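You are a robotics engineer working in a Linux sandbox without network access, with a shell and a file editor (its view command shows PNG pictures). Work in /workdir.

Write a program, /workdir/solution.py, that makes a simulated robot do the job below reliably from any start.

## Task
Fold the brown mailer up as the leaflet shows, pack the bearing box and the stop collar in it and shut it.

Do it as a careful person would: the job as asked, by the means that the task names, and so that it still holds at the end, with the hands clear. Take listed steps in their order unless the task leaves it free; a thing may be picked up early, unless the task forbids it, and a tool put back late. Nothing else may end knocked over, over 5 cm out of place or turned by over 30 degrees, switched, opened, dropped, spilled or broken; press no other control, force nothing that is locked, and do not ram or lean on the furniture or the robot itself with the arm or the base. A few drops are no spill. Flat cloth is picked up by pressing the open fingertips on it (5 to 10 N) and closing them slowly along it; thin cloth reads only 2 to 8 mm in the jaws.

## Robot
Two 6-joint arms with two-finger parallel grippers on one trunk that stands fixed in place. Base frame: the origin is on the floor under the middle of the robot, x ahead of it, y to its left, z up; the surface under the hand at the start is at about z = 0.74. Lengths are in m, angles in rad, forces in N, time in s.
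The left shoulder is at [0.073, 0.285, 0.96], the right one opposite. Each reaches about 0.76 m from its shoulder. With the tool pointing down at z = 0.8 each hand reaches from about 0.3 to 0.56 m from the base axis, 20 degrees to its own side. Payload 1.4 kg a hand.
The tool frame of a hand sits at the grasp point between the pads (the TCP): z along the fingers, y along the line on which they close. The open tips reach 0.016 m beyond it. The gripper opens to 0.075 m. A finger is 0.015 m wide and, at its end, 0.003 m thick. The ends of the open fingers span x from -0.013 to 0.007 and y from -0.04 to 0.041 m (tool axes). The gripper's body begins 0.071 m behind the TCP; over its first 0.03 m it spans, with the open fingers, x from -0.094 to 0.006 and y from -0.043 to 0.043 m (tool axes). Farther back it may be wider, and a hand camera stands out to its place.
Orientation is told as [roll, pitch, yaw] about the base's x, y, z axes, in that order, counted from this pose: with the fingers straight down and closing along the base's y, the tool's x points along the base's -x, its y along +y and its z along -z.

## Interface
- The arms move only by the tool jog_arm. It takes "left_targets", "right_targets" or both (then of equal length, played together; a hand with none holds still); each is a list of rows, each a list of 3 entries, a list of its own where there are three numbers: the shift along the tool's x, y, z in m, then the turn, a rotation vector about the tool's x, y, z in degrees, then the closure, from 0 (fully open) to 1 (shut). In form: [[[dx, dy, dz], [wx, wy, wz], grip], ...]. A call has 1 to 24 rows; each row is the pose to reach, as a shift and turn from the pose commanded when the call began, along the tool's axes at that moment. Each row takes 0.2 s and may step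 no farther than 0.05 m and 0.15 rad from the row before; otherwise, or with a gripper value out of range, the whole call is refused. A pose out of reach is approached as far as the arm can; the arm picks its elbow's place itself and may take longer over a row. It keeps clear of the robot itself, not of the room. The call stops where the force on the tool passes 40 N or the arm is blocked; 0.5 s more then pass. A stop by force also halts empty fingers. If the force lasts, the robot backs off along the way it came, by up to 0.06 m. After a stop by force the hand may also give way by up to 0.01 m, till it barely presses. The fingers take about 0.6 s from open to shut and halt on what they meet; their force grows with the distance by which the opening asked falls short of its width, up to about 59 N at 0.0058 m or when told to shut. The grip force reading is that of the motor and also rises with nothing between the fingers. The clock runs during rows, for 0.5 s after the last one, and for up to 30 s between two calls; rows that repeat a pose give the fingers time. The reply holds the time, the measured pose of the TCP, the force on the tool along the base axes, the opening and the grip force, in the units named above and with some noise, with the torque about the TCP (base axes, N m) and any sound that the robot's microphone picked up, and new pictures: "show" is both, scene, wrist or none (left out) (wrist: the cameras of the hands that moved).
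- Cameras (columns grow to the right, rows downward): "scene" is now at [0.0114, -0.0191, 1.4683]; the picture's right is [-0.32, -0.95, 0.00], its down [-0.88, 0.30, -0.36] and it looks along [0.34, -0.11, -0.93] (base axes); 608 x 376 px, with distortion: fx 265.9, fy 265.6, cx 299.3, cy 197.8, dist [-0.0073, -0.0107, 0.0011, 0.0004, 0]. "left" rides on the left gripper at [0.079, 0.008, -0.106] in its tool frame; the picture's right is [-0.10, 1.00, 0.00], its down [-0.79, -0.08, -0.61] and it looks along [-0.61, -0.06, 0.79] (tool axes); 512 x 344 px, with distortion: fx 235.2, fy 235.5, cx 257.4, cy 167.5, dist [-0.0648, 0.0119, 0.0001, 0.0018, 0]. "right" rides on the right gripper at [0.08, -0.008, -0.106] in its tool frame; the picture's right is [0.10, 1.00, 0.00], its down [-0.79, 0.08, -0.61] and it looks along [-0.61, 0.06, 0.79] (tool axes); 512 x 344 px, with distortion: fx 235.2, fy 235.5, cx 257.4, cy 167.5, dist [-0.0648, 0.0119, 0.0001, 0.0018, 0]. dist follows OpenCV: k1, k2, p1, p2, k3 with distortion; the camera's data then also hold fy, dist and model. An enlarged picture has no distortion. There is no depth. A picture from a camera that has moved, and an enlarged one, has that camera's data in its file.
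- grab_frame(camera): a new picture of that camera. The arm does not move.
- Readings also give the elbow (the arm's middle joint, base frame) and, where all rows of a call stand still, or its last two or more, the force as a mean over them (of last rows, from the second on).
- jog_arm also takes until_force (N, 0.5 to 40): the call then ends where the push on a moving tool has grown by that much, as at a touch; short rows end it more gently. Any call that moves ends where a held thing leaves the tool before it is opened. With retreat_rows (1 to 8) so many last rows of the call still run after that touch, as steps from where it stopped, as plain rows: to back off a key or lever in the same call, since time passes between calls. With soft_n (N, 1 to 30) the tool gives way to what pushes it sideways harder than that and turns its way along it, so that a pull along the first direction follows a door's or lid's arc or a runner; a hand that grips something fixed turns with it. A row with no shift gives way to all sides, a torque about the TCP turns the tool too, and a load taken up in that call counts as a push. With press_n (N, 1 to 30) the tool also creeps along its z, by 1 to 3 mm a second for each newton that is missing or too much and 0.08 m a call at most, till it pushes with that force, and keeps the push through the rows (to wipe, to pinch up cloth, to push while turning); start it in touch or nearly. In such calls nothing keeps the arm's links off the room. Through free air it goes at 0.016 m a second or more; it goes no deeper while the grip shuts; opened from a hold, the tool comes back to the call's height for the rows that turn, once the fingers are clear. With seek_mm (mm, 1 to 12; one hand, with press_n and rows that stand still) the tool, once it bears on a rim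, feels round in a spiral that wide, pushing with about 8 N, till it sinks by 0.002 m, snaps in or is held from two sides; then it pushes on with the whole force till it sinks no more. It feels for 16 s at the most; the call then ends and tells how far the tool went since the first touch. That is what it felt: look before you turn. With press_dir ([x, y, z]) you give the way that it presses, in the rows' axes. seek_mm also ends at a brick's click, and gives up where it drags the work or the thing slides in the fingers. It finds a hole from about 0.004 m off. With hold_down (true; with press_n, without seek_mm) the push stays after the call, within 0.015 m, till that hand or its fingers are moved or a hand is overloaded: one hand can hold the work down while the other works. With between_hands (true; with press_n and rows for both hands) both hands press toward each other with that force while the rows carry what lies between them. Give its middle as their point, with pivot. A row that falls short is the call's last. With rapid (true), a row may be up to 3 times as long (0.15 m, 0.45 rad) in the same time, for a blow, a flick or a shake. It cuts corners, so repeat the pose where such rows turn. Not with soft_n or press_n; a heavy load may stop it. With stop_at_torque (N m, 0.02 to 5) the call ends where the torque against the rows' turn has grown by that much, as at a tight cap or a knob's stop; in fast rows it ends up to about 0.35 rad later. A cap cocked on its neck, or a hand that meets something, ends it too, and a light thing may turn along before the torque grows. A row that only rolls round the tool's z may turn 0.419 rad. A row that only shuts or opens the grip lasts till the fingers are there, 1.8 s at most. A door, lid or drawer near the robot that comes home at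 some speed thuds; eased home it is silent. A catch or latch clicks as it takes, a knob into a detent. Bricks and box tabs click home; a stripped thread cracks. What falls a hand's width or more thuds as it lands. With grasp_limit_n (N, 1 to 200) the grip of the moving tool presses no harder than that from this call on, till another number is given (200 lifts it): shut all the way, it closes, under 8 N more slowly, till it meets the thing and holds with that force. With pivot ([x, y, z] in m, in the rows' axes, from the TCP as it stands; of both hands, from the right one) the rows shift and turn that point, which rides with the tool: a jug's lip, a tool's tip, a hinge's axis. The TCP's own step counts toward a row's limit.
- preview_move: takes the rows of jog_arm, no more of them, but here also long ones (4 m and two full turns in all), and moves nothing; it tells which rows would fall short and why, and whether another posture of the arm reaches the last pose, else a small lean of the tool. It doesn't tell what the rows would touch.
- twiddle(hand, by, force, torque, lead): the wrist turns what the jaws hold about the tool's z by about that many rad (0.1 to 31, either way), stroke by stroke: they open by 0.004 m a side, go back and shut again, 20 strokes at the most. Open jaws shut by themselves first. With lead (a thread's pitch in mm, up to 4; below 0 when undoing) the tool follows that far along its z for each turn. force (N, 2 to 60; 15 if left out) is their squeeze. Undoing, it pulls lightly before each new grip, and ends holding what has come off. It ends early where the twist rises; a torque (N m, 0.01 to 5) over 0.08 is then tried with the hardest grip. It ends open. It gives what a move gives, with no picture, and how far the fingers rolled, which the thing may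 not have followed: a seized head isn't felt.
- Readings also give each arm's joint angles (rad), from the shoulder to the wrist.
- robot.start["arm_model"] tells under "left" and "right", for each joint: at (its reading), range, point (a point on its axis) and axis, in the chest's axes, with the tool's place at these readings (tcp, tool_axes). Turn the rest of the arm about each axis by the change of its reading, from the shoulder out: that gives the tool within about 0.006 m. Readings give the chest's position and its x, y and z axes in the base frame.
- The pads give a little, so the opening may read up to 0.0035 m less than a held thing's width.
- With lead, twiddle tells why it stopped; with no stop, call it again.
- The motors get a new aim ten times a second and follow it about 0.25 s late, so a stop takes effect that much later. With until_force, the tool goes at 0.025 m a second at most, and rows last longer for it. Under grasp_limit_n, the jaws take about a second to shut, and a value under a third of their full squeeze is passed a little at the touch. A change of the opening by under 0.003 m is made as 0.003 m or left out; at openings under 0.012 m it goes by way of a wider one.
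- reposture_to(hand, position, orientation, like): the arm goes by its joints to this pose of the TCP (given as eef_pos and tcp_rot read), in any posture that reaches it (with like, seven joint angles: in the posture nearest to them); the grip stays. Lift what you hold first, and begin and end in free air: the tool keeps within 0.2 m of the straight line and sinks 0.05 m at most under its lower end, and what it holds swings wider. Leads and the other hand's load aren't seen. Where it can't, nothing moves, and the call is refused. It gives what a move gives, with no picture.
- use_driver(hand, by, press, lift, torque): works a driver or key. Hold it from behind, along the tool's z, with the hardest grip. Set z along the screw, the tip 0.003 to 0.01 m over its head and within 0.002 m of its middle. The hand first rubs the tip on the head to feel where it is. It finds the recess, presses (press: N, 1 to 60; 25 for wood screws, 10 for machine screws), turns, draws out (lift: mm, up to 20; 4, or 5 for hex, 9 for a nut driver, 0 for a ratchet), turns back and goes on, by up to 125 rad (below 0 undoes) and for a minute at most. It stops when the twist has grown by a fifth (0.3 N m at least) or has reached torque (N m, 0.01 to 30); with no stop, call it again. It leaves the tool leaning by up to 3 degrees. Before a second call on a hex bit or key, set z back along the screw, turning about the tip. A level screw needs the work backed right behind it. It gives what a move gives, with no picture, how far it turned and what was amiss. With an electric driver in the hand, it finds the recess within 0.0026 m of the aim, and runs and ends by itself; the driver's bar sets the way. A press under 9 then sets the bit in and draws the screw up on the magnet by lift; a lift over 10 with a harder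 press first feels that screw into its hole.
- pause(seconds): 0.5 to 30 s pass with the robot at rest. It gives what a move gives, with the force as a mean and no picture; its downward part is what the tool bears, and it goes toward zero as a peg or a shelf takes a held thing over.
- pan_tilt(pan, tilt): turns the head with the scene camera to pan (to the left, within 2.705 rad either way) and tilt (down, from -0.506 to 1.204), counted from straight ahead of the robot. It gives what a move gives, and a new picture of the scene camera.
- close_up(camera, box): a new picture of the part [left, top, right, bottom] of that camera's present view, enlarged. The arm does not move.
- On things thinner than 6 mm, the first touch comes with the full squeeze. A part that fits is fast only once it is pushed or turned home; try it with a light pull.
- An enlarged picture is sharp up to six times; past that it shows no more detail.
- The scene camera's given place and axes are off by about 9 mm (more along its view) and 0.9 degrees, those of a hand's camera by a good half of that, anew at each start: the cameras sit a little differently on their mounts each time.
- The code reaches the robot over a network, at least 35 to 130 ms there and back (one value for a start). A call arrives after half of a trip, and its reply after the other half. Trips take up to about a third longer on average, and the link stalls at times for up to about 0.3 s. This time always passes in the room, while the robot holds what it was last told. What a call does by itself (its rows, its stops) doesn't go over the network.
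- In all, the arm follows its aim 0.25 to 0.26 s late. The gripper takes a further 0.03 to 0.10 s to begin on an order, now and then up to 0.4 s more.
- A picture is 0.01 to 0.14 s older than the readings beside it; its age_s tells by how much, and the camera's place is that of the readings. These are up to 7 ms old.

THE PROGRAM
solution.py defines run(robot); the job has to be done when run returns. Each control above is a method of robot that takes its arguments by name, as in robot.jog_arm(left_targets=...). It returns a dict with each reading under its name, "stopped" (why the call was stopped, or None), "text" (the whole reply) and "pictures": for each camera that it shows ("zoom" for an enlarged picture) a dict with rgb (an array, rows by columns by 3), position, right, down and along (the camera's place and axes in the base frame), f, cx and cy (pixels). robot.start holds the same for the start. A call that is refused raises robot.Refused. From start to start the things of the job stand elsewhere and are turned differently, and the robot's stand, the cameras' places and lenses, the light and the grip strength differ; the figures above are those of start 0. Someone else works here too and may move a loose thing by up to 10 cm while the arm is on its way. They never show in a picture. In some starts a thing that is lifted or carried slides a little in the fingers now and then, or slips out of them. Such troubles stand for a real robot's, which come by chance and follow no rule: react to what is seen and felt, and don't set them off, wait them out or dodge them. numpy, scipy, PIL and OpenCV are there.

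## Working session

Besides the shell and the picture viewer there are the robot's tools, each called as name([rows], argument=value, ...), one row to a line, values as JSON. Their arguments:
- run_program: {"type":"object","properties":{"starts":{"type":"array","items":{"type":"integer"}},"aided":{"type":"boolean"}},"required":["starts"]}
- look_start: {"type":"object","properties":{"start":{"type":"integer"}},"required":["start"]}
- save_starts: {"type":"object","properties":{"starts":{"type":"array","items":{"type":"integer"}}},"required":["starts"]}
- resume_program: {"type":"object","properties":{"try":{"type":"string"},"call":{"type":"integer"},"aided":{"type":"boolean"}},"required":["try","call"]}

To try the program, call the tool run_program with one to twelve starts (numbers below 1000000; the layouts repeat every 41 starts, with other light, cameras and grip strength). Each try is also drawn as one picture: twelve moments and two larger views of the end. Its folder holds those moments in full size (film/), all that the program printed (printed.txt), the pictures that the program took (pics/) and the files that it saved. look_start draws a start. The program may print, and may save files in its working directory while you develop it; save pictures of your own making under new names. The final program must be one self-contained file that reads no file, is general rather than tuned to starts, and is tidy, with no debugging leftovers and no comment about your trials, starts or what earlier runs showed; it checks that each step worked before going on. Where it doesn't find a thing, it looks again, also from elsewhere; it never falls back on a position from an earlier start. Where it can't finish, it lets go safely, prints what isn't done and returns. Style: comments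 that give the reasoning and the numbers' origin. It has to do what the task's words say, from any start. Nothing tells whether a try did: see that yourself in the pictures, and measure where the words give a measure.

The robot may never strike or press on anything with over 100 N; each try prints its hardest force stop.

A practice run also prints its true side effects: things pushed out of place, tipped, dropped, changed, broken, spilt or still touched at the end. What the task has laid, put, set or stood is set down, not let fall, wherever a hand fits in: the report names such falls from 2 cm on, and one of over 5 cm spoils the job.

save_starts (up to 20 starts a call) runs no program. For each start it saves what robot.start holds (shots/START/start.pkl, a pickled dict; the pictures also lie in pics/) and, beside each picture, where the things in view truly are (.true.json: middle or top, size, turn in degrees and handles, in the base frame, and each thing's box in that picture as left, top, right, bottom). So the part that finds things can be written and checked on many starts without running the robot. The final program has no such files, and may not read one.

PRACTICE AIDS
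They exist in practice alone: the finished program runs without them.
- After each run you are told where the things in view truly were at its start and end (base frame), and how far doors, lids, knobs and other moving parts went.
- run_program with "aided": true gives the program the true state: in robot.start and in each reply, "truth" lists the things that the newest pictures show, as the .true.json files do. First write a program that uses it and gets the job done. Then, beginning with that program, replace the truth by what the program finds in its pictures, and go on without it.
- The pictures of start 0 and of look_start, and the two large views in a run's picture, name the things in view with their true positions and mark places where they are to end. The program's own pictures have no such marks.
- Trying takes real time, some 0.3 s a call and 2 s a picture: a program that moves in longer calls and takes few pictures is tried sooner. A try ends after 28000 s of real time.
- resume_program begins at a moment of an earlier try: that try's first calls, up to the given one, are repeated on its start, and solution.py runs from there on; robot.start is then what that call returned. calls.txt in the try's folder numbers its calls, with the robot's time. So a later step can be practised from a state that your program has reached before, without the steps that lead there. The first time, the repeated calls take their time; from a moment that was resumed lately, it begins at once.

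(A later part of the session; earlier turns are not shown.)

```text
truly, parts that move: brown mailer left wall top turns from 90 (shut) to 0 (open) degrees: 0 at the start, -1.1 to 97.8 on the way, 87.9 at the end; brown mailer left outer wall turns from 90 (shut) to 0 (open) degrees: -0 at the start, -2.1 to 90.4 on the way, 89.6 at the end; brown mailer left inner wall turns from 90 (shut) to 0 (open) degrees: 0 at the start, 0 to 108.6 on the way, 91.4 at the end; brown mailer left front ear turns from 90 (shut) to 0 (open) degrees: -0 at the start, -76.9 to 166.7 on the way, 89.5 at the end; brown mailer left back ear turns from 90 (shut) to 0 (open) degrees: 0 at the start, -78.5 to 167.9 on the way, 89.5 at the end; brown mailer front wall turns from 90 (shut) to 0 (open) degrees: 0 at the start, 0 to 162.7 on the way, 89.2 at the end; brown mailer right front ear turns from 90 (shut) to 0 (open) degrees: -0 at the start, -76.9 to 159 on the way, 89.5 at the end; brown mailer back wall turns from 90 (shut) to 0 (open) degrees: -0 at the start, -0 to 162.5 on the way, 91.1 at the end

start 19: the program ran to its end; ended at 971 s after 506 calls; force stops 0; side effects: none; picture: runs/087_start19/film.png
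truly, at the start (base frame, m): brown mailer middle [0.452, 0.017, 0.741], turned -118.0 degrees; bearing box middle [0.379, 0.386, 0.749], turned -52.0 degrees; brown mailer inside top [0.455, 0.015, 0.743], turned -118.0 degrees; stop collar middle [0.551, -0.345, 0.748], turned 74.0 degrees; brown mailer front wall middle [0.374, 0.058, 0.741], turned to 0.0 degrees (shut 90.0, open 0.0); brown mailer left front ear middle [0.428, 0.159, 0.741], turned to -0.0 degrees (shut 90.0, open 0.0); brown mailer right front ear middle [0.322, -0.044, 0.741], turned to -0.0 degrees (shut 90.0, open 0.0); brown mailer left outer wall middle [0.51, 0.128, 0.741], turned to -0.0 degrees (shut 90.0, open 0.0); brown mailer left wall top middle [0.526, 0.159, 0.741], turned to 0.0 degrees (shut 90.0, open 0.0); brown mailer left inner wall middle [0.542, 0.189, 0.741], turned to 0.0 degrees (shut 90.0, open 0.0); brown mailer right outer wall middle [0.394, -0.093, 0.741], turned to -0.0 degrees (shut 90.0, open 0.0); brown mailer right wall top middle [0.378, -0.124, 0.741], turned to 0.0 degrees (shut 90.0, open 0.0); brown mailer left back ear middle [0.582, 0.079, 0.741], turned to 0.0 degrees (shut 90.0, open 0.0); brown mailer back wall middle [0.53, -0.024, 0.741], turned to -0.0 degrees (shut 90.0, open 0.0); brown mailer right inner wall middle [0.362, -0.155, 0.741], turned to 0.0 degrees (shut 90.0, open 0.0); brown mailer right back ear middle [0.475, -0.125, 0.741], turned to 0.0 degrees (shut 90.0, open 0.0)
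truly, at the end (base frame, m): brown mailer middle [0.36, -0.01, 0.741], turned -89.0 degrees; bearing box middle [0.355, 0.014, 0.752], turned -89.0 degrees; brown mailer right wall top middle [0.362, -0.1, 0.805], turned to 87.1 degrees (shut 90.0, open 0.0); brown mailer left wall top middle [0.358, 0.08, 0.805], turned to 88.1 degrees (shut 90.0, open 0.0); brown mailer right outer wall middle [0.362, -0.103, 0.773], turned to 89.6 degrees (shut 90.0, open 0.0); brown mailer right front ear middle [0.33, -0.101, 0.772], turned to 89.5 degrees (shut 90.0, open 0.0); brown mailer left outer wall middle [0.358, 0.084, 0.773], turned to 89.6 degrees (shut 90.0, open 0.0); brown mailer right inner wall middle [0.362, -0.096, 0.774], turned to 92.2 degrees (shut 90.0, open 0.0); brown mailer right lid wing middle [0.363, -0.091, 0.779], turned to 91.0 degrees (shut 90.0, open 0.0); brown mailer left front ear middle [0.326, 0.08, 0.772], turned to 89.5 degrees (shut 90.0, open 0.0); brown mailer left inner wall middle [0.358, 0.077, 0.774], turned to 91.3 degrees (shut 90.0, open 0.0); brown mailer left lid wing middle [0.359, 0.071, 0.779], turned to 92.3 degrees (shut 90.0, open 0.0); brown mailer lid middle [0.36, -0.01, 0.802], turned to 91.2 degrees (shut 90.0, open 0.0); brown mailer front wall middle [0.303, -0.011, 0.773], turned to 89.2 degrees (shut 90.0, open 0.0); brown mailer tuck flap middle [0.306, -0.011, 0.772], turned to 88.4 degrees (shut 90.0, open 0.0); brown mailer back wall middle [0.416, -0.009, 0.773], turned to 91.2 degrees (shut 90.0, open 0.0)
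truly, parts that move: brown mailer front wall turns from 90 (shut) to 0 (open) degrees: 0 at the start, -0.1 to 162.3 on the way, 89.2 at the end; brown mailer left front ear turns from 90 (shut) to 0 (open) degrees: -0 at the start, -74.3 to 165.3 on the way, 89.5 at the end; brown mailer right front ear turns from 90 (shut) to 0 (open) degrees: -0 at the start, -74.3 to 158.7 on the way, 89.5 at the end; brown mailer left outer wall turns from 90 (shut) to 0 (open) degrees: -0 at the start, -2.3 to 90.4 on the way, 89.6 at the end; brown mailer left wall top turns from 90 (shut) to 0 (open) degrees: 0 at the start, -2.3 to 97.9 on the way, 88.1 at the end; brown mailer left inner wall turns from 90 (shut) to 0 (open) degrees: 0 at the start, 0 to 110.1 on the way, 91.3 at the end; brown mailer right outer wall turns from 90 (shut) to 0 (open) degrees: -0 at the start, -2.1 to 90.4 on the way, 89.6 at the end; brown mailer right wall top turns from 90 (shut) to 0 (open) degrees: 0 at the start, -0.4 to 97.9 on the way, 87.1 at the end

start 44: the program ran to its end; ended at 1100 s after 611 calls; force stops 0; side effects: none; picture: runs/087_start44/film.png
truly, at the start (base frame, m): brown mailer middle [0.406, 0.012, 0.741], turned -102.0 degrees; bearing box middle [0.53, 0.283, 0.749], turned -60.0 degrees; brown mailer inside top [0.41, 0.011, 0.743], turned -102.0 degrees; stop collar middle [0.351, -0.25, 0.748], turned -42.0 degrees; brown mailer right front ear middle [0.298, -0.082, 0.741], turned to -0.0 degrees (shut 90.0, open 0.0); brown mailer right outer wall middle [0.38, -0.11, 0.741], turned to -0.0 degrees (shut 90.0, open 0.0); brown mailer right wall top middle [0.373, -0.144, 0.741], turned to 0.0 degrees (shut 90.0, open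 0.0); brown mailer right inner wall middle [0.366, -0.178, 0.741], turned to 0.0 degrees (shut 90.0, open 0.0); brown mailer front wall middle [0.32, 0.03, 0.741], turned to 0.0 degrees (shut 90.0, open 0.0); brown mailer right back ear middle [0.467, -0.118, 0.741], turned to 0.0 degrees (shut 90.0, open 0.0); brown mailer back wall middle [0.492, -0.006, 0.741], turned to -0.0 degrees (shut 90.0, open 0.0); brown mailer right lid wing middle [0.555, -0.127, 0.741], turned to 0.0 degrees (shut 90.0, open 0.0); brown mailer left front ear middle [0.345, 0.143, 0.741], turned to -0.0 degrees (shut 90.0, open 0.0); brown mailer left outer wall middle [0.432, 0.135, 0.741], turned to -0.0 degrees (shut 90.0, open 0.0); brown mailer lid middle [0.577, -0.024, 0.741], turned to -0.0 degrees (shut 90.0, open 0.0); brown mailer left back ear middle [0.515, 0.107, 0.741], turned to 0.0 degrees (shut 90.0, open 0.0)
truly, at the end (base frame, m): brown mailer middle [0.356, -0.044, 0.741], turned -94.0 degrees; bearing box middle [0.351, -0.023, 0.752], turned -95.0 degrees; brown mailer right wall top middle [0.349, -0.134, 0.805], turned to 87.3 degrees (shut 90.0, open 0.0); brown mailer left wall top middle [0.362, 0.046, 0.805], turned to 87.5 degrees (shut 90.0, open 0.0); brown mailer right outer wall middle [0.349, -0.138, 0.773], turned to 89.6 degrees (shut 90.0, open 0.0); brown mailer left outer wall middle [0.363, 0.049, 0.773], turned to 89.6 degrees (shut 90.0, open 0.0); brown mailer right lid wing middle [0.351, -0.127, 0.779], turned to 89.4 degrees (shut 90.0, open 0.0); brown mailer right inner wall middle [0.35, -0.131, 0.774], turned to 92.0 degrees (shut 90.0, open 0.0); brown mailer left front ear middle [0.331, 0.048, 0.772], turned to 89.5 degrees (shut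 90.0, open 0.0); brown mailer right front ear middle [0.318, -0.132, 0.772], turned to 89.5 degrees (shut 90.0, open 0.0); brown mailer left inner wall middle [0.362, 0.042, 0.774], turned to 91.9 degrees (shut 90.0, open 0.0); brown mailer left lid wing middle [0.363, 0.037, 0.779], turned to 91.2 degrees (shut 90.0, open 0.0); brown mailer lid middle [0.356, -0.044, 0.802], turned to 91.2 degrees (shut 90.0, open 0.0); brown mailer front wall middle [0.299, -0.04, 0.773], turned to 89.2 degrees (shut 90.0, open 0.0); brown mailer tuck flap middle [0.302, -0.041, 0.772], turned to 88.4 degrees (shut 90.0, open 0.0); brown mailer back wall middle [0.412, -0.049, 0.773], turned to 91.2 degrees (shut 90.0, open 0.0)
truly, parts that move: brown mailer right front ear turns from 90 (shut) to 0 (open) degrees: -0 at the start, -69.9 to 163.9 on the way, 89.5 at the end; brown mailer right outer wall turns from 90 (shut) to 0 (open) degrees: -0 at the start, -1.1 to 90.4 on the way, 89.6 at the end; brown mailer right wall top turns from 90 (shut) to 0 (open) degrees: 0 at the start, -1.2 to 97.8 on the way, 87.3 at the end; brown mailer right inner wall turns from 90 (shut) to 0 (open) degrees: 0 at the start, -0.1 to 111 on the way, 92 at the end; brown mailer front wall turns from 90 (shut) to 0 (open) degrees: 0 at the start, 0 to 159.2 on the way, 89.2 at the end; brown mailer right back ear turns from 90 (shut) to 0 (open) degrees: 0 at the start, -77.8 to 164.7 on the way, 89.5 at the end; brown mailer back wall turns from 90 (shut) to 0 (open) degrees: -0 at the start, -0.1 to 162.2 on the way, 91.2 at the end; brown mailer right lid wing turns from 90 (shut) to 0 (open) degrees: 0 at the start, 0 to 168.4 on the way, 89.4 at the end

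start 46: the program ran to its end; ended at 1059 s after 553 calls; force stops 0; side effects: none; picture: runs/087_start46/film.png
truly, at the start (base frame, m): brown mailer middle [0.248, 0.018, 0.741], turned -114.0 degrees; bearing box middle [0.2, 0.354, 0.749], turned -53.0 degrees; brown mailer inside top [0.252, 0.016, 0.743], turned -114.0 degrees; stop collar middle [0.353, -0.4, 0.748], turned 164.0 degrees; brown mailer left inner wall middle [0.328, 0.195, 0.741], turned to 0.0 degrees (shut 90.0, open 0.0); brown mailer left wall top middle [0.314, 0.164, 0.741], turned to 0.0 degrees (shut 90.0, open 0.0); brown mailer left outer wall middle [0.3, 0.132, 0.741], turned to -0.0 degrees (shut 90.0, open 0.0); brown mailer left back ear middle [0.374, 0.087, 0.741], turned to 0.0 degrees (shut 90.0, open 0.0); brown mailer right back ear middle [0.279, -0.123, 0.741], turned to 0.0 degrees (shut 90.0, open 0.0); brown mailer right lid wing middle [0.363, -0.15, 0.741], turned to 0.0 degrees (shut 90.0, open 0.0); brown mailer left front ear middle [0.217, 0.159, 0.741], turned to -0.0 degrees (shut 90.0, open 0.0); brown mailer right outer wall middle [0.196, -0.096, 0.741], turned to -0.0 degrees (shut 90.0, open 0.0); brown mailer right wall top middle [0.182, -0.127, 0.741], turned to 0.0 degrees (shut 90.0, open 0.0); brown mailer left lid wing middle [0.451, 0.041, 0.741], turned to 0.0 degrees (shut 90.0, open 0.0); brown mailer back wall middle [0.328, -0.019, 0.741], turned to -0.0 degrees (shut 90.0, open 0.0); brown mailer lid middle [0.407, -0.054, 0.741], turned to -0.0 degrees (shut 90.0, open 0.0)
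truly, at the end (base frame, m): brown mailer middle [0.39, -0.039, 0.741], turned -92.0 degrees; bearing box middle [0.382, -0.017, 0.752], turned 178.0 degrees; brown mailer left wall top middle [0.393, 0.051, 0.804], turned to 92.2 degrees (shut 90.0, open 0.0); brown mailer right wall top middle [0.387, -0.129, 0.805], turned to 87.9 degrees (shut 90.0, open 0.0); brown mailer left front ear middle [0.361, 0.052, 0.772], turned to 89.5 degrees (shut 90.0, open 0.0); brown mailer left outer wall middle [0.393, 0.055, 0.773], turned to 89.6 degrees (shut 90.0, open 0.0); brown mailer right outer wall middle [0.387, -0.132, 0.773], turned to 89.6 degrees (shut 90.0, open 0.0); brown mailer right front ear middle [0.355, -0.128, 0.772], turned to 89.5 degrees (shut 90.0, open 0.0); brown mailer left lid wing middle [0.394, 0.043, 0.779], turned to 90.4 degrees (shut 90.0, open 0.0); brown mailer left inner wall middle [0.393, 0.047, 0.773], turned to 87.1 degrees (shut 90.0, open 0.0); brown mailer right inner wall middle [0.387, -0.125, 0.774], turned to 91.5 degrees (shut 90.0, open 0.0); brown mailer right lid wing middle [0.388, -0.121, 0.779], turned to 90.2 degrees (shut 90.0, open 0.0); brown mailer lid middle [0.39, -0.039, 0.802], turned to 91.2 degrees (shut 90.0, open 0.0); brown mailer front wall middle [0.333, -0.037, 0.773], turned to 89.2 degrees (shut 90.0, open 0.0); brown mailer tuck flap middle [0.336, -0.037, 0.772], turned to 88.4 degrees (shut 90.0, open 0.0); brown mailer back wall middle [0.446, -0.041, 0.773], turned to 91.2 degrees (shut 90.0, open 0.0)
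truly, parts that move: brown mailer left inner wall turns from 90 (shut) to 0 (open) degrees: 0 at the start, -0.3 to 110.5 on the way, 87.1 at the end; brown mailer left wall top turns from 90 (shut) to 0 (open) degrees: 0 at the start, -0.4 to 93.7 on the way, 92.2 at the end; brown mailer left outer wall turns from 90 (shut) to 0 (open) degrees: -0 at the start, -2 to 90.4 on the way, 89.6 at the end; brown mailer left back ear turns from 90 (shut) to 0 (open) degrees: 0 at the start, -76.6 to 163.5 on the way, 89.5 at the end; brown mailer right back ear turns from 90 (shut) to 0 (open) degrees: 0 at the start, -76.6 to 166.2 on the way, 89.5 at the end; brown mailer right lid wing turns from 90 (shut) to 0 (open) degrees: 0 at the start, 0 to 169.4 on the way, 90.2 at the end; brown mailer left front ear turns from 90 (shut) to 0 (open) degrees: -0 at the start, -62.6 to 151.2 on the way, 89.5 at the end; brown mailer right outer wall turns from 90 (shut) to 0 (open) degrees: -0 at the start, -0.8 to 90.4 on the way, 89.6 at the end

start 55: the program ran to its end; ended at 919 s after 537 calls; force stops 0; side effects: none; picture: runs/087_start55/film.png
truly, at the start (base frame, m): brown mailer middle [0.541, -0.015, 0.741], turned 137.0 degrees; bearing box middle [0.402, 0.22, 0.749], turned -139.0 degrees; brown mailer inside top [0.539, -0.018, 0.743], turned 137.0 degrees; stop collar middle [0.383, -0.339, 0.748], turned 79.0 degrees; brown mailer tuck flap middle [0.366, -0.204, 0.741], turned to -0.0 degrees (shut 90.0, open 0.0); brown mailer lid middle [0.422, -0.143, 0.741], turned to -0.0 degrees (shut 90.0, open 0.0); brown mailer right inner wall middle [0.399, 0.117, 0.741], turned to 0.0 degrees (shut 90.0, open 0.0); brown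 mailer right lid wing middle [0.345, -0.072, 0.741], turned to 0.0 degrees (shut 90.0, open 0.0); brown mailer right wall top middle [0.424, 0.094, 0.741], turned to 0.0 degrees (shut 90.0, open 0.0); brown mailer right back ear middle [0.398, 0.0, 0.741], turned to 0.0 degrees (shut 90.0, open 0.0); brown mailer right outer wall middle [0.45, 0.07, 0.741], turned to -0.0 degrees (shut 90.0, open 0.0); brown mailer left lid wing middle [0.499, -0.215, 0.741], turned to 0.0 degrees (shut 90.0, open 0.0); brown mailer back wall middle [0.481, -0.08, 0.741], turned to -0.0 degrees (shut 90.0, open 0.0); brown mailer right front ear middle [0.516, 0.126, 0.741], turned to -0.0 degrees (shut 90.0, open 0.0); brown mailer left back ear middle [0.566, -0.157, 0.741], turned to 0.0 degrees (shut 90.0, open 0.0); brown mailer left outer wall middle [0.633, -0.101, 0.741], turned to -0.0 degrees (shut 90.0, open 0.0)
truly, at the end (base frame, m): brown mailer middle [0.373, 0.041, 0.741], turned -86.0 degrees; bearing box middle [0.367, 0.061, 0.752], turned -177.0 degrees; brown mailer inside top [0.377, 0.041, 0.743], turned -86.0 degrees; stop collar middle [0.345, -0.362, 0.748], turned 78.0 degrees; brown mailer left lid wing middle [0.447, 0.152, 0.853], turned to 0.1 degrees (shut 90.0, open 0.0); brown mailer right lid wing middle [0.456, -0.058, 0.857], turned to 18.1 degrees (shut 90.0, open 0.0); brown mailer left wall top middle [0.366, 0.131, 0.805], turned to 88.0 degrees (shut 90.0, open 0.0); brown mailer right wall top middle [0.379, -0.049, 0.805], turned to 88.9 degrees (shut 90.0, open 0.0); brown mailer left outer wall middle [0.366, 0.134, 0.773], turned to 89.6 degrees (shut 90.0, open 0.0); brown mailer right outer wall middle [0.379, -0.052, 0.773],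 turned to 89.6 degrees (shut 90.0, open 0.0); brown mailer left inner wall middle [0.366, 0.127, 0.774], turned to 91.4 degrees (shut 90.0, open 0.0); brown mailer tuck flap middle [0.495, 0.049, 0.925], turned to -1.3 degrees (shut 90.0, open 0.0); brown mailer lid middle [0.455, 0.047, 0.853], turned to -28.9 degrees (shut 90.0, open 0.0); brown mailer front wall middle [0.316, 0.037, 0.773], turned to 89.3 degrees (shut 90.0, open 0.0); brown mailer back wall middle [0.429, 0.045, 0.773], turned to 90.4 degrees (shut 90.0, open 0.0)
truly, parts that move: brown mailer tuck flap turns from 90 (shut) to 0 (open) degrees: -0 at the start, -2.4 to 1.2 on the way, -1.3 at the end; brown mailer lid turns from 90 (shut) to 0 (open) degrees: -0 at the start, -64.3 to 6.7 on the way, -28.9 at the end; brown mailer right inner wall turns from 90 (shut) to 0 (open) degrees: 0 at the start, 0 to 111.3 on the way, 90.5 at the end; brown mailer right lid wing turns from 90 (shut) to 0 (open) degrees: 0 at the start, -0.1 to 47.8 on the way, 18.1 at the end; brown mailer right wall top turns from 90 (shut) to 0 (open) degrees: 0 at the start, -0.3 to 97.9 on the way, 88.9 at the end; brown mailer right back ear turns from 90 (shut) to 0 (open) degrees: 0 at the start, -78.2 to 172 on the way, 89.5 at the end; brown mailer right outer wall turns from 90 (shut) to 0 (open) degrees: -0 at the start, -3.6 to 90.4 on the way, 89.6 at the end; brown mailer left lid wing turns from 90 (shut) to 0 (open) degrees: 0 at the start, 0 to 0.2 on the way, 0.1 at the end
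```

```bash
cd /workdir; W=150 Y='NOT DONE|MISSED|Failed|FINISHED|Error|STOP' ./sm 087 7; grep -h ^CAP runs/087_start*/log.txt | tr -s ' ' | awk '{print $4}' | sort -n | tail -8 | tr '\n' ' '; grep -c ^CAP runs/087_start*/log.txt | tr '\n' ' '
```

```text
== 087_start8 done=2 missed=1 notdone=2 234 466.2 s pa
MISSED lift_front the finger did not catch the edge of the card
NOT DONE ('lift_front', 'right') {'front': 6, 'back': 38} | FW=6 RLW=21 M[444, -76, 741] -101.0
NOT DONE ('fold_back', 'right') {'back': -5, 'lid': 112, 'front': 35} | RBE=-45 RFE=-1 RLW=16 TF=-1 M[409, -84, 742] -95.0
 j.prepare(); j.work(); log('FINISHED')
 raise Failed('the mailer does not look as it should')
a_geom.Failed: the mailer does not look as it should
== 087_start12 done=16 missed=1 notdone=1 549 1060.0 s p
STOP 306 stopped in row 6 (left hand): the force on the tool passed its limit at 40 N (the readings are from after the stop); the commanded pose is no
MISSED side_wall stopped in row 6 (left hand): the force on the tool passed its limit at 40 N (the readings are from after the stop); the commanded po
NOT DONE ('side_wall', 'left') {'left outer': 4, 'lid': -27} | LBE=84 LFE=84 LIW=11 LLW=-1 LOW=1 LWT=1 RBE=80 RFE=88 RLW=21 M[448, 5, 741] -94.0
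FINISHED
== 087_start15 done=16 missed=1 notdone=1 559 1052.0 s p
MISSED shut the tuck has sprung back
NOT DONE ('shut', 'right') {'lid': -23, 'tuck': 35} | LBE=90 LIW=93 LLW=90 LOW=90 LWT=87 RBE=90 RFE=90 RIW=92 RLW=92 ROW=90 RWT=87 TF=52 M[390, -12, 7
FINISHED
== 087_start16 done=16 missed=1 notdone=1 578 1101.1 s p
MISSED lift_front the finger did not catch the edge of the card
NOT DONE ('lift_front', 'right') {'front': 0, 'back': 48} | RLW=21 M[453, -120, 741] -85.0
FINISHED
== 087_start17 done=16 missed=0 notdone=0 518 948.5 s pa
FINISHED
== 087_start18 done=16 missed=0 notdone=0 519 967.4 s pa
FINISHED
== 087_start19 done=16 missed=0 notdone=0 506 971.0 s pa
FINISHED
== 087_start44 done=16 missed=0 notdone=0 611 1099.5 s p
FINISHED
== 087_start46 done=16 missed=0 notdone=0 553 1059.3 s p
FINISHED
== 087_start55 done=13 missed=0 notdone=0 537 919.4 s pa
 j.prepare(); j.work(); log('FINISHED')
 raise Failed(f'the {item.name} could not be packed')
a_geom.Failed: the stop collar could not be packed
29.02:16
1.11 1.13 1.15 1.15 1.16 1.18 1.19 1.54 runs/087_start12/log.txt:5 runs/087_start15/log.txt:3 runs/087_start16/log.txt:8 runs/087_start17/log.txt:4 runs/087_start18/log.txt:0 runs/087_start19/log.txt:3 runs/087_start44/log.txt:1 runs/087_start46/log.txt:1 runs/087_start55/log.txt:1 runs/087_start8/log.txt:4 
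```

```bash
cd /workdir; W=190 ./lg 087_start8 "^DONE \('lift_front" 62
```

```text
DONE ('lift_front', 'right') {'front': 38, 'back': 38} | FW=39 RLW=21 M[455, -75, 741] -98.0
make room 15 [430 -75 -98] 29
150 304s in l [-228.1 -4.7 -0.8] e[-1 -5 0] F[-5.1 -1.2 0.3] w0.0 r [235.9 -1.4 1.4] e[9 -1 2] F[5.8 0.1 1.8] w0.0 | RLW=21 M[456, -78, 741] -98.0
 lag [-6 -3] [-8 -2]
 lag [-1 -3] [3 -3]
 lag [7 -2] [11 -3]
 lag [7 -2] [11 -2]
 lag [6 -2] [-6 -0]
156 314s slid l [-228.5 -4.7 -0.5] e[-2 -5 1] F[-5.1 -1.2 4.6] w0.0 r [236.2 4.8 1.6] e[9 5 3] F[3.3 0.9 1.1] w0.0 | RLW=21 M[431, -81, 741] -97.0
locate () [433.1 -78.4 -97.4] moved [3.1 -3.4 0.6] 237 0.94 iou 0.905 | FW=39 RLW=21 M[432, -80, 741] -98.0
room ('fold_back', 'right') 27
SAVED 159 before fold_back 318s
162 327s hold l [-164.5 5.5 0.9] e[5 3 -5] F[-3.6 4.7 23.6] w74.6 | BW=40 FW=39 M[432, -80, 742] -97.0
164 332s bend 56 f0.5 r [68.8 127.2 106] e[1 -1 -3] F[0.2 -0.7 -0.9] w0.0 | BW=57 RLW=22 M[432, -80, 749] -97.0 tilt 4
165 333s bend 67 f0.4 r [68.8 104.9 115.8] e[1 0 -6] F[0 1.2 0.7] w0.0 | BW=69 RLW=21 M[432, -80, 748] -97.0 tilt 3
166 335s bend 77 f0.4 r [68.6 82.8 121.2] e[1 2 -8] F[0.7 1.2 -0.8] w0.0 | BW=79 RLW=21 M[432, -80, 748] -97.0 tilt 3
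167 336s bend 87 f0.5 r [67.9 63.5 126.4] e[-0 5 -5] F[-0.2 2.1 -0.3] w0.0 | BW=89 lid=3 RLW=21 M[432, -80, 742] -97.0
168 337s bend 97 f0.9 r [67.9 40 126.4] e[-0 4 -3] F[-0.3 1.8 0.3] w0.0 | BW=99 lid=4 RLW=21 M[432, -80, 742] -97.0
169 338s bend 108 f1.1 r [66.2 17.4 120.2] e[1 4 -4] F[0.3 2.1 0.1] w0.0 | BW=110 lid=4 RLW=21 M[432, -80, 742] -97.0
170 340s bend 120 f1.1 r [56.9 9.9 93.7] e[-0 5 0] F[-0.6 1.5 1] w0.0 | BW=119 lid=4 RLW=21 M[432, -80, 742] -97.0
171 341s bend 131 f1.4 r [46.6 22.8 55.4] e[1 5 5] F[0.9 -0.8 1.6] w0.0 | BW=127 RLW=21 M[432, -80, 741] -97.0
172 343s crease 7 129.4 135.2 r [45.6 16 49.2] e[-1 -7 -6] F[-0.7 3.2 2.5] w0.0 | BW=137 FW=39 RLW=21 M[431, -80, 742] -97.0
173 346s crease 13 137.4 143.2 r [50.9 7.9 44.7] e[5 -8 -5] F[0 5.1 7.8] w0.0 | BW=142 LBE=-11 RBE=-11 RLW=21 M[428, -80, 742] -98.0
174 348s crease 18 143.5 149.3 r [50.4 3 39.6] e[-0 -5 -5] F[-1.5 7.5 13.6] w0.0 | BW=147 LBE=-23 RBE=-23 RLW=21 M[426, -81, 741] -98.0
175 349s crease 20 147.0 152.7 r [50.7 -0.3 36.9] e[0 -3 -3] F[-1.1 6.2 16.8] w0.0 | BW=150 LBE=-32 RBE=-32 RLW=21 M[426, -81, 741] -98.0
176 351s crease 22 150.6 156.3 r [50.8 -3.3 33.8] e[0 -3 -3] F[-1.5 6.6 18.5] w0.0 | BW=153 LBE=-44 RBE=-44 RLW=21 M[426, -81, 741] -98.0
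177 353s pinned r [52.4 -4.4 26.2] e[2 -1 -8] F[-0.7 -0.1 15.3] w0.0 | BW=161 FW=38 LBE=-72 RBE=-72 RLW=20 M[426, -81, 741] -98.0
178 355s let go r [52.7 -6.4 25.3] e[2 -3 -8] F[-0.2 -1.7 15] w0.0 | BW=162 FW=37 LBE=-76 RBE=-76 RLW=19 M[426, -81, 741] -98.0
179 359s under l [-58 -133.3 47.8] e[0 4 4] F[-0.9 -0.2 1.7] w0.0 r [54.4 -6.7 25.6] e[4 -3 -8] F[-1.6 -1 16.2] w0.0 | BW=162 FW=36 lid=3 RBE=-77 RLW=17 M[420, -83, 741] -93.0
180 360s bend 13 f1.5 l [-56.8 -123.6 78.7] e[1 5 3] F[-1.2 -0.8 -0.7] w0.0 | BW=162 FW=36 RBE=-78 RLW=16 M[420, -83, 741] -93.0
181 361s bend 28 f0.8 l [-57.1 -105 109.8] e[1 4 1] F[0.2 0.5 -0.6] w0.0 | BW=162 FW=36 RBE=-78 RLW=16 M[420, -83, 741] -93.0
182 363s bend 42 f0.3 l [-57.7 -82 130.5] e[0 1 -2] F[0.4 -0 -0.8] w0.0 | BW=162 FW=36 RBE=-78 RLW=16 M[420, -83, 741] -93.0
183 364s bend 56 f0.4 l [-58.8 -53.3 150] e[-1 0 1] F[0.5 0.2 0.8] w0.0 | BW=162 FW=36 LBE=-78 RBE=-78 RLW=16 M[420, -83, 741] -93.0
184 366s bend 64 f0.3 l [-57.9 -35.4 157.3] e[0 0 3] F[-0.3 -0.9 0.4] w0.0 | BW=162 FW=36 LBE=-78 RBE=-78 RLW=16 M[420, -83, 741] -93.0
184 366s opened l [-57.9 -35.4 157.3] e[0 0 3] F[-0.3 -0.9 0.4] w0.0 r [54.8 -6.3 25.6] e[4 -3 -8] F[-1.1 -0.3 17.6] w0.0 | BW=162 FW=36 LBE=-78 RBE=-78 RLW=16 M[420, -83, 741] -93.0
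189 378s hold l [-164.5 8.6 1.2] e[5 7 -4] F[-2.2 8.4 22.1] w74.2 | BW=162 FW=36 LBE=-78 RBE=-78 RLW=16 M[420, -83, 741] -93.0
locate ('back', 'lid', 'front') [410.4 -82 -94.9 93.5 -24.2 64.4] moved [-22.7 -3.6 2.5] 114 0.37 iou 0.627 | RBE=-45 RLW=16 M[409, -84, 742] -95.0
locate ('back', 'lid', 'front') [410.4 -81.9 -94.9 -1.3 -27.7 64.5] moved [-22.7 -3.5 2.5] 130 0.42 iou 0.705 | RBE=-45 RLW=16 M[409, -84, 742] -95.0
locate ('back', 'lid', 'front') [410.4 -81.9 -94.9 -5 112.5 64.9] moved [-22.7 -3.6 2.5] 122 0.43 iou 0.723 | RBE=-45 RLW=16 M[409, -84, 742] -95.0
locate ('back', 'lid', 'front') [410.4 -81.9 -94.9 -5 112.5 34.6] moved [-22.7 -3.5 2.5] 167 0.71 iou 0.825 | RBE=-45 RLW=16 M[409, -84, 742] -95.0
NOT DONE ('fold_back', 'right') {'back': -5, 'lid': 112, 'front': 35} | RBE=-45 RLW=16 M[409, -84, 742] -95.0
make room -2 [430 -75 -100] 36
 > 197 the left forearm leant on something, up to 6 N
197 399s in l [-124.4 70 1.6] e[22 7 3] F[0 1.1 0.5] w0.0 r [134 80.3 5.3] e[-12 17 6] F[2.9 2.4 3.4] w0.0 | BW=84 LBE=-42 RBE=-61 RLW=21 M[379, -77, 743] -86.0 tilt 1
 lag [-2 -0] [3 -1]
 lag [1 -1] [0 -1]
199 403s slid l [-123.9 69.3 2.4] e[22 6 3] F[-0.4 -2 -1.1] w0.0 r [131.2 79.6 4.3] e[-15 17 5] F[1.8 0 2.8] w0.0 | BW=81 LBE=-42 RBE=-59 RLW=21 M[379, -75, 742] -84.0
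locate () [414.6 -73.3 -97.4] moved [-15.4 1.7 2.6] 19 0.08 iou 0.663 | LBE=-42 RBE=-45 RLW=21 M[376, -73, 741] -86.0
searched [374 -71 -88] 0.9513608870967742
locate () [378 -71.4 -85.9] moved [4 -0.4 2.1] 144 0.59 iou 0.847 | LBE=-42 RBE=-45 RLW=21 M[376, -73, 741] -86.0
make room -94 [430 -75 -100] 36
206 416s in l [-160.3 69 -0.1] e[-14 6 1] F[-4.1 1.3 2.2] w0.0 r [158.4 70 3.1] e[12 7 4] F[7.3 1.3 3.6] w0.0 | BW=75 LBE=-3 LLW=-31 LOW=3 lid=-11 RBE=-38 RLW=-12 M[267, -55, 802] -91.0 tilt
 lag [53 -18] [13 -11]
CAP 208 left 1.54 [-0.4 -1.2 -3.1 -18.1 1.3 3.1]
 lag [-50 18] [-9 11]
 lag [-23 12] [-8 9]
 lag [10 3] [-8 6]
 lag [13 1] [-10 5]
212 430s slid l [-147.6 60.1 0.2] e[-2 -3 1] F[-3.6 -3 1.6] w0.0 r [144.8 76.3 3] e[-1 13 4] F[5 4 3.5] w0.0 | BW=75 LBE=-5 LIW=3 LLW=-15 LOW=5 LWT=4 lid=-6 RBE=-38 RLW=-4 TF=8 M[299, -30, 8
locate () [429.5 -72.1 -97.2] moved [-0.5 2.9 2.8] 6 0.03 iou 0.535 | LBE=-16 LLW=-12 lid=-14 RBE=-36 RLW=-3 M[334, -35, 742] -105.0 tilt 1
searched [334 -31 -104] 0.9428211586901764
locate () [335.6 -34.1 -104.8] moved [1.6 -3.1 -0.8] 123 0.55 iou 0.816 | LBE=-16 LLW=-12 lid=-14 RBE=-36 RLW=-3 M[334, -35, 742] -105.0 tilt 1
```

```bash
cd /workdir; W=170 ./lg 087_start55 "^SAVED.*before pack" 60; cat src/k_goods.py
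```

```text
SAVED 404 before pack 751s
room ('reach_in',) 51
grasp bearing box left [361.52 399.97 -0.41] -0.40635059511168947 20 36 [0.361, 0.399, 0.749]
 item bearing box [362.6 400 89.6] miss 0.7 36
407 755s down l [-359.1 13 8.9] e[-1 0 3] F[-0.2 -1.1 0.7] w74.9 | LBE=90 LFE=90 RBE=90 RFE=90 RLW=18 M[373, 41, 741] -86.0
408 758s grip l [-357.8 15 8] e[-0 2 2] F[-0.1 0.2 0.4] w53.6 | LBE=90 LFE=90 RBE=90 RFE=90 RLW=18 M[373, 41, 741] -86.0
carry [365.5 399.95 760.05] 13
409 762s over l [-28.1 -12.4 98.8] e[-3 -2 -0] F[-2.4 -1.6 0] w53.6 | BW=90 FW=89 LBE=90 LFE=90 lid=-29 RFE=90 M[373, 41, 741] -86.0
410 764s carried l [-22.8 3.4 23.3] e[2 0 2] F[0.9 0 0.2] w53.6 | BW=90 FW=89 LBE=90 LFE=90 lid=-29 RFE=90 M[373, 41, 741] -86.0
411 765s set l [-25 0.8 10.3] e[-0 -2 5] F[-1 -2.2 3] w53.6 | BW=90 FW=89 LBE=90 LFE=90 RBE=90 RFE=90 M[373, 41, 741] -86.0
locate () [374.1 42.2 -86.5] moved [0.1 0.1 0.1] 187 0.86 iou 0.938 | LBE=90 LFE=90 RBE=90 RFE=90 RLW=18 M[373, 41, 741] -86.0
 item bearing box [366.1 62.3 92.1] miss 0.4 19
packed? bearing box -21 -7 [0.367, 0.061, 0.752]
room ('reach_in',) 52
grasp stop collar right [341.14 -359.5 -16.47] 0 0 40 [0.345, -0.362, 0.748]
 item stop collar [342.1 -360 -21.2] miss 3.4 36
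 item stop collar [342.4 -358.6 -2.4] miss 1.7 36
locate () [374.1 42.2 -86.4] moved [0.1 0 0.1] 182 0.85 iou 0.939 | BW=90 FW=89 lid=-29 RLW=18 M[373, 41, 741] -86.0
 item stop collar [342.4 -358.4 2.8] miss 1.7 36
room ('reach_in',) 52
grasp stop collar right [342.42 -358.38 2.85] 0 0 40 [0.345, -0.362, 0.748]
 item stop collar [342.2 -359.8 -21] miss 3.6 36
 item stop collar [342.4 -358.6 2.8] miss 1.7 36
locate () [374.1 42.2 -86.4] moved [-0 -0 -0] 185 0.86 iou 0.939 | BW=90 FW=89 lid=-29 RLW=18 M[373, 41, 741] -86.0
 item stop collar [342.4 -358.4 -12.2] miss 1.8 36
room ('reach_in',) 52
grasp stop collar right [342.41 -358.39 -12.15] 0 0 40 [0.345, -0.362, 0.748]
 item stop collar [341.7 -360.1 -36.5] miss 3.4 36
 item stop collar [342.4 -358.6 7.3] miss 1.7 36
locate () [374.2 42.2 -86.3] moved [0 0 0.1] 180 0.84 iou 0.94 | BW=90 FW=89 lid=-29 RLW=18 M[373, 41, 741] -86.0
 item stop collar [342.4 -358.4 -3.3] miss 1.8 36
room ('reach_in',) 51
grasp stop collar right [342.4 -358.39 -3.34] 0 0 40 [0.345, -0.362, 0.748]
 item stop collar [342 -359.7 -11.8] miss 3.4 36
 item stop collar [342.4 -358.4 -27.2] miss 1.8 36
locate () [374.2 42.2 -86.3] moved [0 -0 -0] 180 0.84 iou 0.94 | BW=90 FW=89 lid=-29 RLW=18 M[373, 41, 741] -86.0
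 item stop collar [342.4 -358.4 -2.4] miss 1.7 36
room ('reach_in',) 51
grasp stop collar right [342.42 -358.39 -2.39] 0 0 40 [0.345, -0.362, 0.748]
 item stop collar [340.9 -360.3 -41.2] miss 3.5 36
 item stop collar [342.4 -358.4 -7.7] miss 1.7 36
locate () [374.2 42.2 -86.3] moved [-0 0 -0] 179 0.83 iou 0.94 | BW=90 FW=89 lid=-29 RLW=18 M[373, 41, 741] -86.0
 item stop collar [342.4 -358.4 2.8] miss 1.7 36
room ('reach_in',) 52
grasp stop collar right [342.42 -358.4 2.85] 0 0 40 [0.345, -0.362, 0.748]
 item stop collar [341.9 -360.1 -21.2] miss 3.5 36
 item stop collar [342.4 -358.4 2.8] miss 1.8 36
locate () [374.1 42.2 -86.4] moved [-0 0 -0.1] 179 0.84 iou 0.939 | BW=90 FW=89 lid=-29 RLW=18 M[373, 41, 741] -86.0
 item stop collar [342.4 -358.4 2.8] miss 1.8 36
room ('reach_in',) 51
grasp stop collar right [342.39 -358.38 2.85] 0 0 40 [0.345, -0.362, 0.748]
 item stop collar [342.2 -360.3 -11.9] miss 3.5 36
 item stop collar [342.4 -358.6 2.8] miss 2.0 36
locate () [374.2 42.2 -86.3] moved [0 -0 0] 181 0.84 iou 0.94 | BW=90 FW=89 lid=-29 RLW=18 M[373, 41, 741] -86.0
 item stop collar [342.4 -358.4 2.8] miss 1.7 36
room ('reach_in',) 51
grasp stop collar right [342.43 -358.41 2.85] 0 0 40 [0.345, -0.362, 0.748]
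 item stop collar [342.2 -360 -36.1] miss 3.7 36
 item stop collar [342.4 -358.4 -2.4] miss 1.8 36
locate () [374.2 42.3 -86.4] moved [-0 0 -0] 180 0.84 iou 0.939 | BW=90 FW=89 lid=-29 RLW=18 M[373, 41, 741] -86.0
from j_move import *  #DEV


# ---------------------------------------------------------------- handling the goods

def holding(spot, roll, pitch, floor=0):
    """Level jaws round a thing at spot, the hand pitched toward its camera, the tips 4 mm off the floor."""
    lean = (pitch * sin(roll), -pitch * cos(roll), roll)
    way = Way.at((*spot[:2], AHEAD), (0, 0, floor + 4 + 6 * abs(sin(pitch))), lean, OPENING)
    return way.but(way.point - 8 * way.pose[:3, 2] / way.pose[2, 2] * (1, 1, 0))    # the pads bear 8 mm up


class Packer(Mover):
    """Moves the goods out of the way, and later into the tray."""

    def card_gap(self, ways):
        """How far the open hand stays from the standing card at these waypoints."""
        card = np.vstack([apply(on_table(self.place) @ T, FACES[name]) for name, T in panel_poses(self.angles).items()])
        card = np.vstack([card[card[:, 2] > TABLE + 10], (0, 0, 0)])
        points = np.vstack([apply(inverse(way.pose), card) for way in ways])
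        return min(box_gap(points, solid).min() for solid in hand_solids(OPENING))

    def grasp(self, hand, spot, rolls, pitch):
        """The best way to hold a thing at spot with one of these rolls: (merit, roll)."""
        def merit(roll):
            ways = [holding(spot, roll, pitch).raised(height) for height in (0, 30, 60)]
            passing = [self.resting(hand).toward(ways[-1], share) for share in (0.4, 0.6, 0.8)]
            room = min(self.rig.room_along(hand, ways), self.card_gap(ways + passing) - 12, 40)
            return room - 0.2 * abs(pitch) - 0.05 * abs(roll)
        return max((merit(roll), roll) for roll in wrap(rolls))

    def access(self, item):
        """The merit of taking the item where it lies, for each hand and pitch."""
        return {(hand, pitch): self.grasp(hand, item.place, item.rolls(), pitch)[0]
                for hand in SIDE for pitch in (0, 20, -20, 35, -35)}

    def pick(self, item, hand, pitch):
        """Takes the item after a close look from above it; tells whether it is in the jaws."""
        rig, aimed = self.rig, item.place
        merit, roll = self.grasp(hand, aimed, item.rolls(), pitch)
        log('grasp', item.name, hand, aimed, roll, pitch, round(merit), rig.truth.get(item.name, {}).get('centre'))
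        rig.go({hand: holding(aimed, roll, pitch).raised(60)}, settle=1)
        if not self.see(item, rig.hand_picture(hand), aimed):
            self.rest(hand)
            self.find(item)
            self.rest()
            return False
        change = item.place - aimed
        skew = 0 if item.round else (change[2] + 45) % 90 - 45
        if np.linalg.norm(change[:2]) > 15 or abs(skew) > 8:
            return False
        way = holding(item.place, roll + skew, pitch)
        rig.go({hand: [way.raised(30), way]}, step=15, settle=1)
        self.st('down', hand)
        rig.gripping.add(hand)
        rig.go({hand: way}, settle=4, grasp_limit_n=item.squeeze)
        self.st('grip', hand)
        if not self.holds(item, hand):
            self.release(hand, OPENING, way.raised(60))
        return hand in rig.gripping

    def holds(self, item, hand):
        """The pads give, so the opening reads up to 3.5 mm less than the item's width."""
        return abs(self.rig.width(hand) - item.width + 1.5) < 4

    def release(self, hand, width, away):
        rig = self.rig
        rig.gripping.discard(hand)
        rig.go({hand: [rig.here(hand).but(width=width)] * 3 + [away.but(width=width)]}, step=20, grasp_limit_n=200)

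    def set_down(self, item, hand, goal):
        self.rig.go({hand: goal.raised(12)}, step=15)
        self.st('carried', hand)
        if not self.holds(item, hand):
            raise Missed(f'the {item.name} has slipped out')
        self.rig.go({hand: goal.raised(-4)}, step=6, settle=1)
        self.st('set', hand)

    def free_spot(self, item, busy):
        """The nearest spot off the busy ground that is well on the bench, in plain view and in easy reach."""
        bench, points = self.rig.bench, self.spots.points
        stretch = np.hypot(points[:, 0] - 60, abs(points[:, 1]) - 300)
        wants = [busy(points) - 60, bench.margin(points) - 70, points[:, 0] - 320, 500 - stretch,
                 bench.leaflet_gap(np.column_stack([points, np.full(len(points), TABLE)])) - 100]
        wants += [np.linalg.norm(points - other.place[:2], axis=1) - 150 for other in self.items if other is not item]
        return points[np.argmax(np.minimum(wants, 0).sum(0) - 0.1 * np.linalg.norm(points - item.place[:2], axis=1))]

    def carrying_height(self, item, spot):
        """Just clear of the bench, where a slip does no harm, unless the other item lies in the way."""
        line = np.linspace(item.place[:2], spot[:2], 30)
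        gap = min(np.linalg.norm(line - other.place[:2], axis=1).min() for other in self.items if other is not item)
        return 14 if gap > 90 else 36

    def park(self, item, spot):
        rig, rolls = self.rig, np.arange(-90, 91, 30)
        choices, at_item = zip(*self.access(item).items())
        # A spot beyond the reach of the hand that gets at the item takes a stop between the arms.
        for spot in (spot, vec(self.place[0], 0)):
            merits = np.minimum(at_item, [self.grasp(hand, spot, rolls, pitch)[0] for hand, pitch in choices])
            if merits.max() > min(0, max(at_item) - 5):
                break
        if merits.max() < -10:
            raise Failed(f'no hand can get at the {item.name}')
        hand, pitch = choices[merits.argmax()]
        if self.pick(item, hand, pitch):
            goal = holding(spot, self.grasp(hand, spot, rolls, pitch)[1], pitch)
            height = self.carrying_height(item, spot)
            rig.go({hand: [rig.way[hand].raised(height), goal.raised(height)]}, step=20)
            self.set_down(item, hand, goal)
            self.release(hand, OPENING, goal.raised(60))
            item.place = vec(*spot, 0)
            if not self.see(item, rig.hand_picture(hand), spot):
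                self.rest(hand)
                self.find(item)
        self.rest(hand)

    def berthing(self, item, hand):
        """The waypoints over the tray and in it by which a hand sets the item into its own half."""
        aside, roll, pitch = item.berth
        berth = vec(-SIDE[hand] * aside, 0, 0)
        # If the other item has come to lie in that half of the tray, this one is set on top of it.
        floor = CARD + sum(other.height for other in self.items
                           if other.inside is not None and np.linalg.norm(other.inside - berth[:2]) < 49)
        goal = holding(apply(on_table(self.place), berth), self.place[2] - AHEAD - SIDE[hand] * roll, pitch, floor)
        return goal.but(goal.point + 90 * (UP + 0.4 * (goal.pose[:3, 2] / goal.pose[2, 2] - UP))), goal

    def reach_in(self):
        """The hands' part in packing. It is only rehearsed, to choose the tray's place for it."""
        for item in self.items:
            self.rig.go({hand: list(self.berthing(item, hand)) for hand in SIDE})

    def packing_hand(self, item):
        """The hand that gets best at the item, pitched as the tray needs it: (merit, hand)."""
        return max((self.grasp(hand, item.place, item.rolls(), item.berth[2])[0], hand) for hand in SIDE)

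    def carrying(self, item, hand):
        """The path to over the tray. It stays low, where a slip does no harm, until it is beside the tray."""
        way, (over, goal) = self.rig.way[hand], self.berthing(item, hand)
        side = np.sign(apply(inverse(on_table(self.place)), way.point)[0])

        def by(spot):
            beside = way.but(vec(*spot[:2], way.point[2])).raised(self.carrying_height(item, spot))
            turned = goal.but(beside.point)
            return [way.raised(beside.point[2] - way.point[2]), beside, turned, turned.toward(goal, 0.25).raised(80), over]

        def merit(path):
            ways = [a.toward(b, share) for a, b in zip(path, path[1:]) for share in (0, 0.25, 0.5, 0.75)]
            length = np.linalg.norm(np.diff([way.point for way in path], axis=0), axis=1).sum()
            return min(self.rig.room_along(hand, ways), self.card_gap(ways) - 5, 20) - 0.02 * length
        spots = apply(on_table(self.place), block((250 * side, 300 * side), (-45, -15, 20, 55), (0,)))
        path = max(map(by, (way.point, *spots)), key=merit)
        log('carry', path[1].point, round(merit(path)))
        return path

    def stow(self, item):
        hand = self.packing_hand(item)[1]
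        over, goal = self.berthing(item, hand)
        if self.pick(item, hand, item.berth[2]):
            self.rig.go({hand: self.carrying(item, hand)}, step=30, settle=1)
            self.st('over', hand)
            self.set_down(item, hand, goal)
            self.release(hand, item.width + 7, over)
        self.rest(hand)

    def packed(self, item):
        """Looks into the tray for the item."""
        picture = self.rig.close_up(apply(on_table(self.place), block((-110, 110), (-70, 70), (0, WALL))))
        spot = item.place if self.see(item, picture, self.place, CARD) else item.spot(picture, self.rig.bench, self.place)
        if spot is not None:
            x, y, _ = apply(inverse(on_table(self.place)), (*spot[:2], 0))
            log('packed?', item.name, round(x), round(y), self.rig.truth.get(item.name, {}).get('centre'))
            if abs(x) < 75 and abs(y) < 50:
                item.place, item.inside = vec(*spot[:2], 0), vec(x, y)
        return item.inside is not None
```

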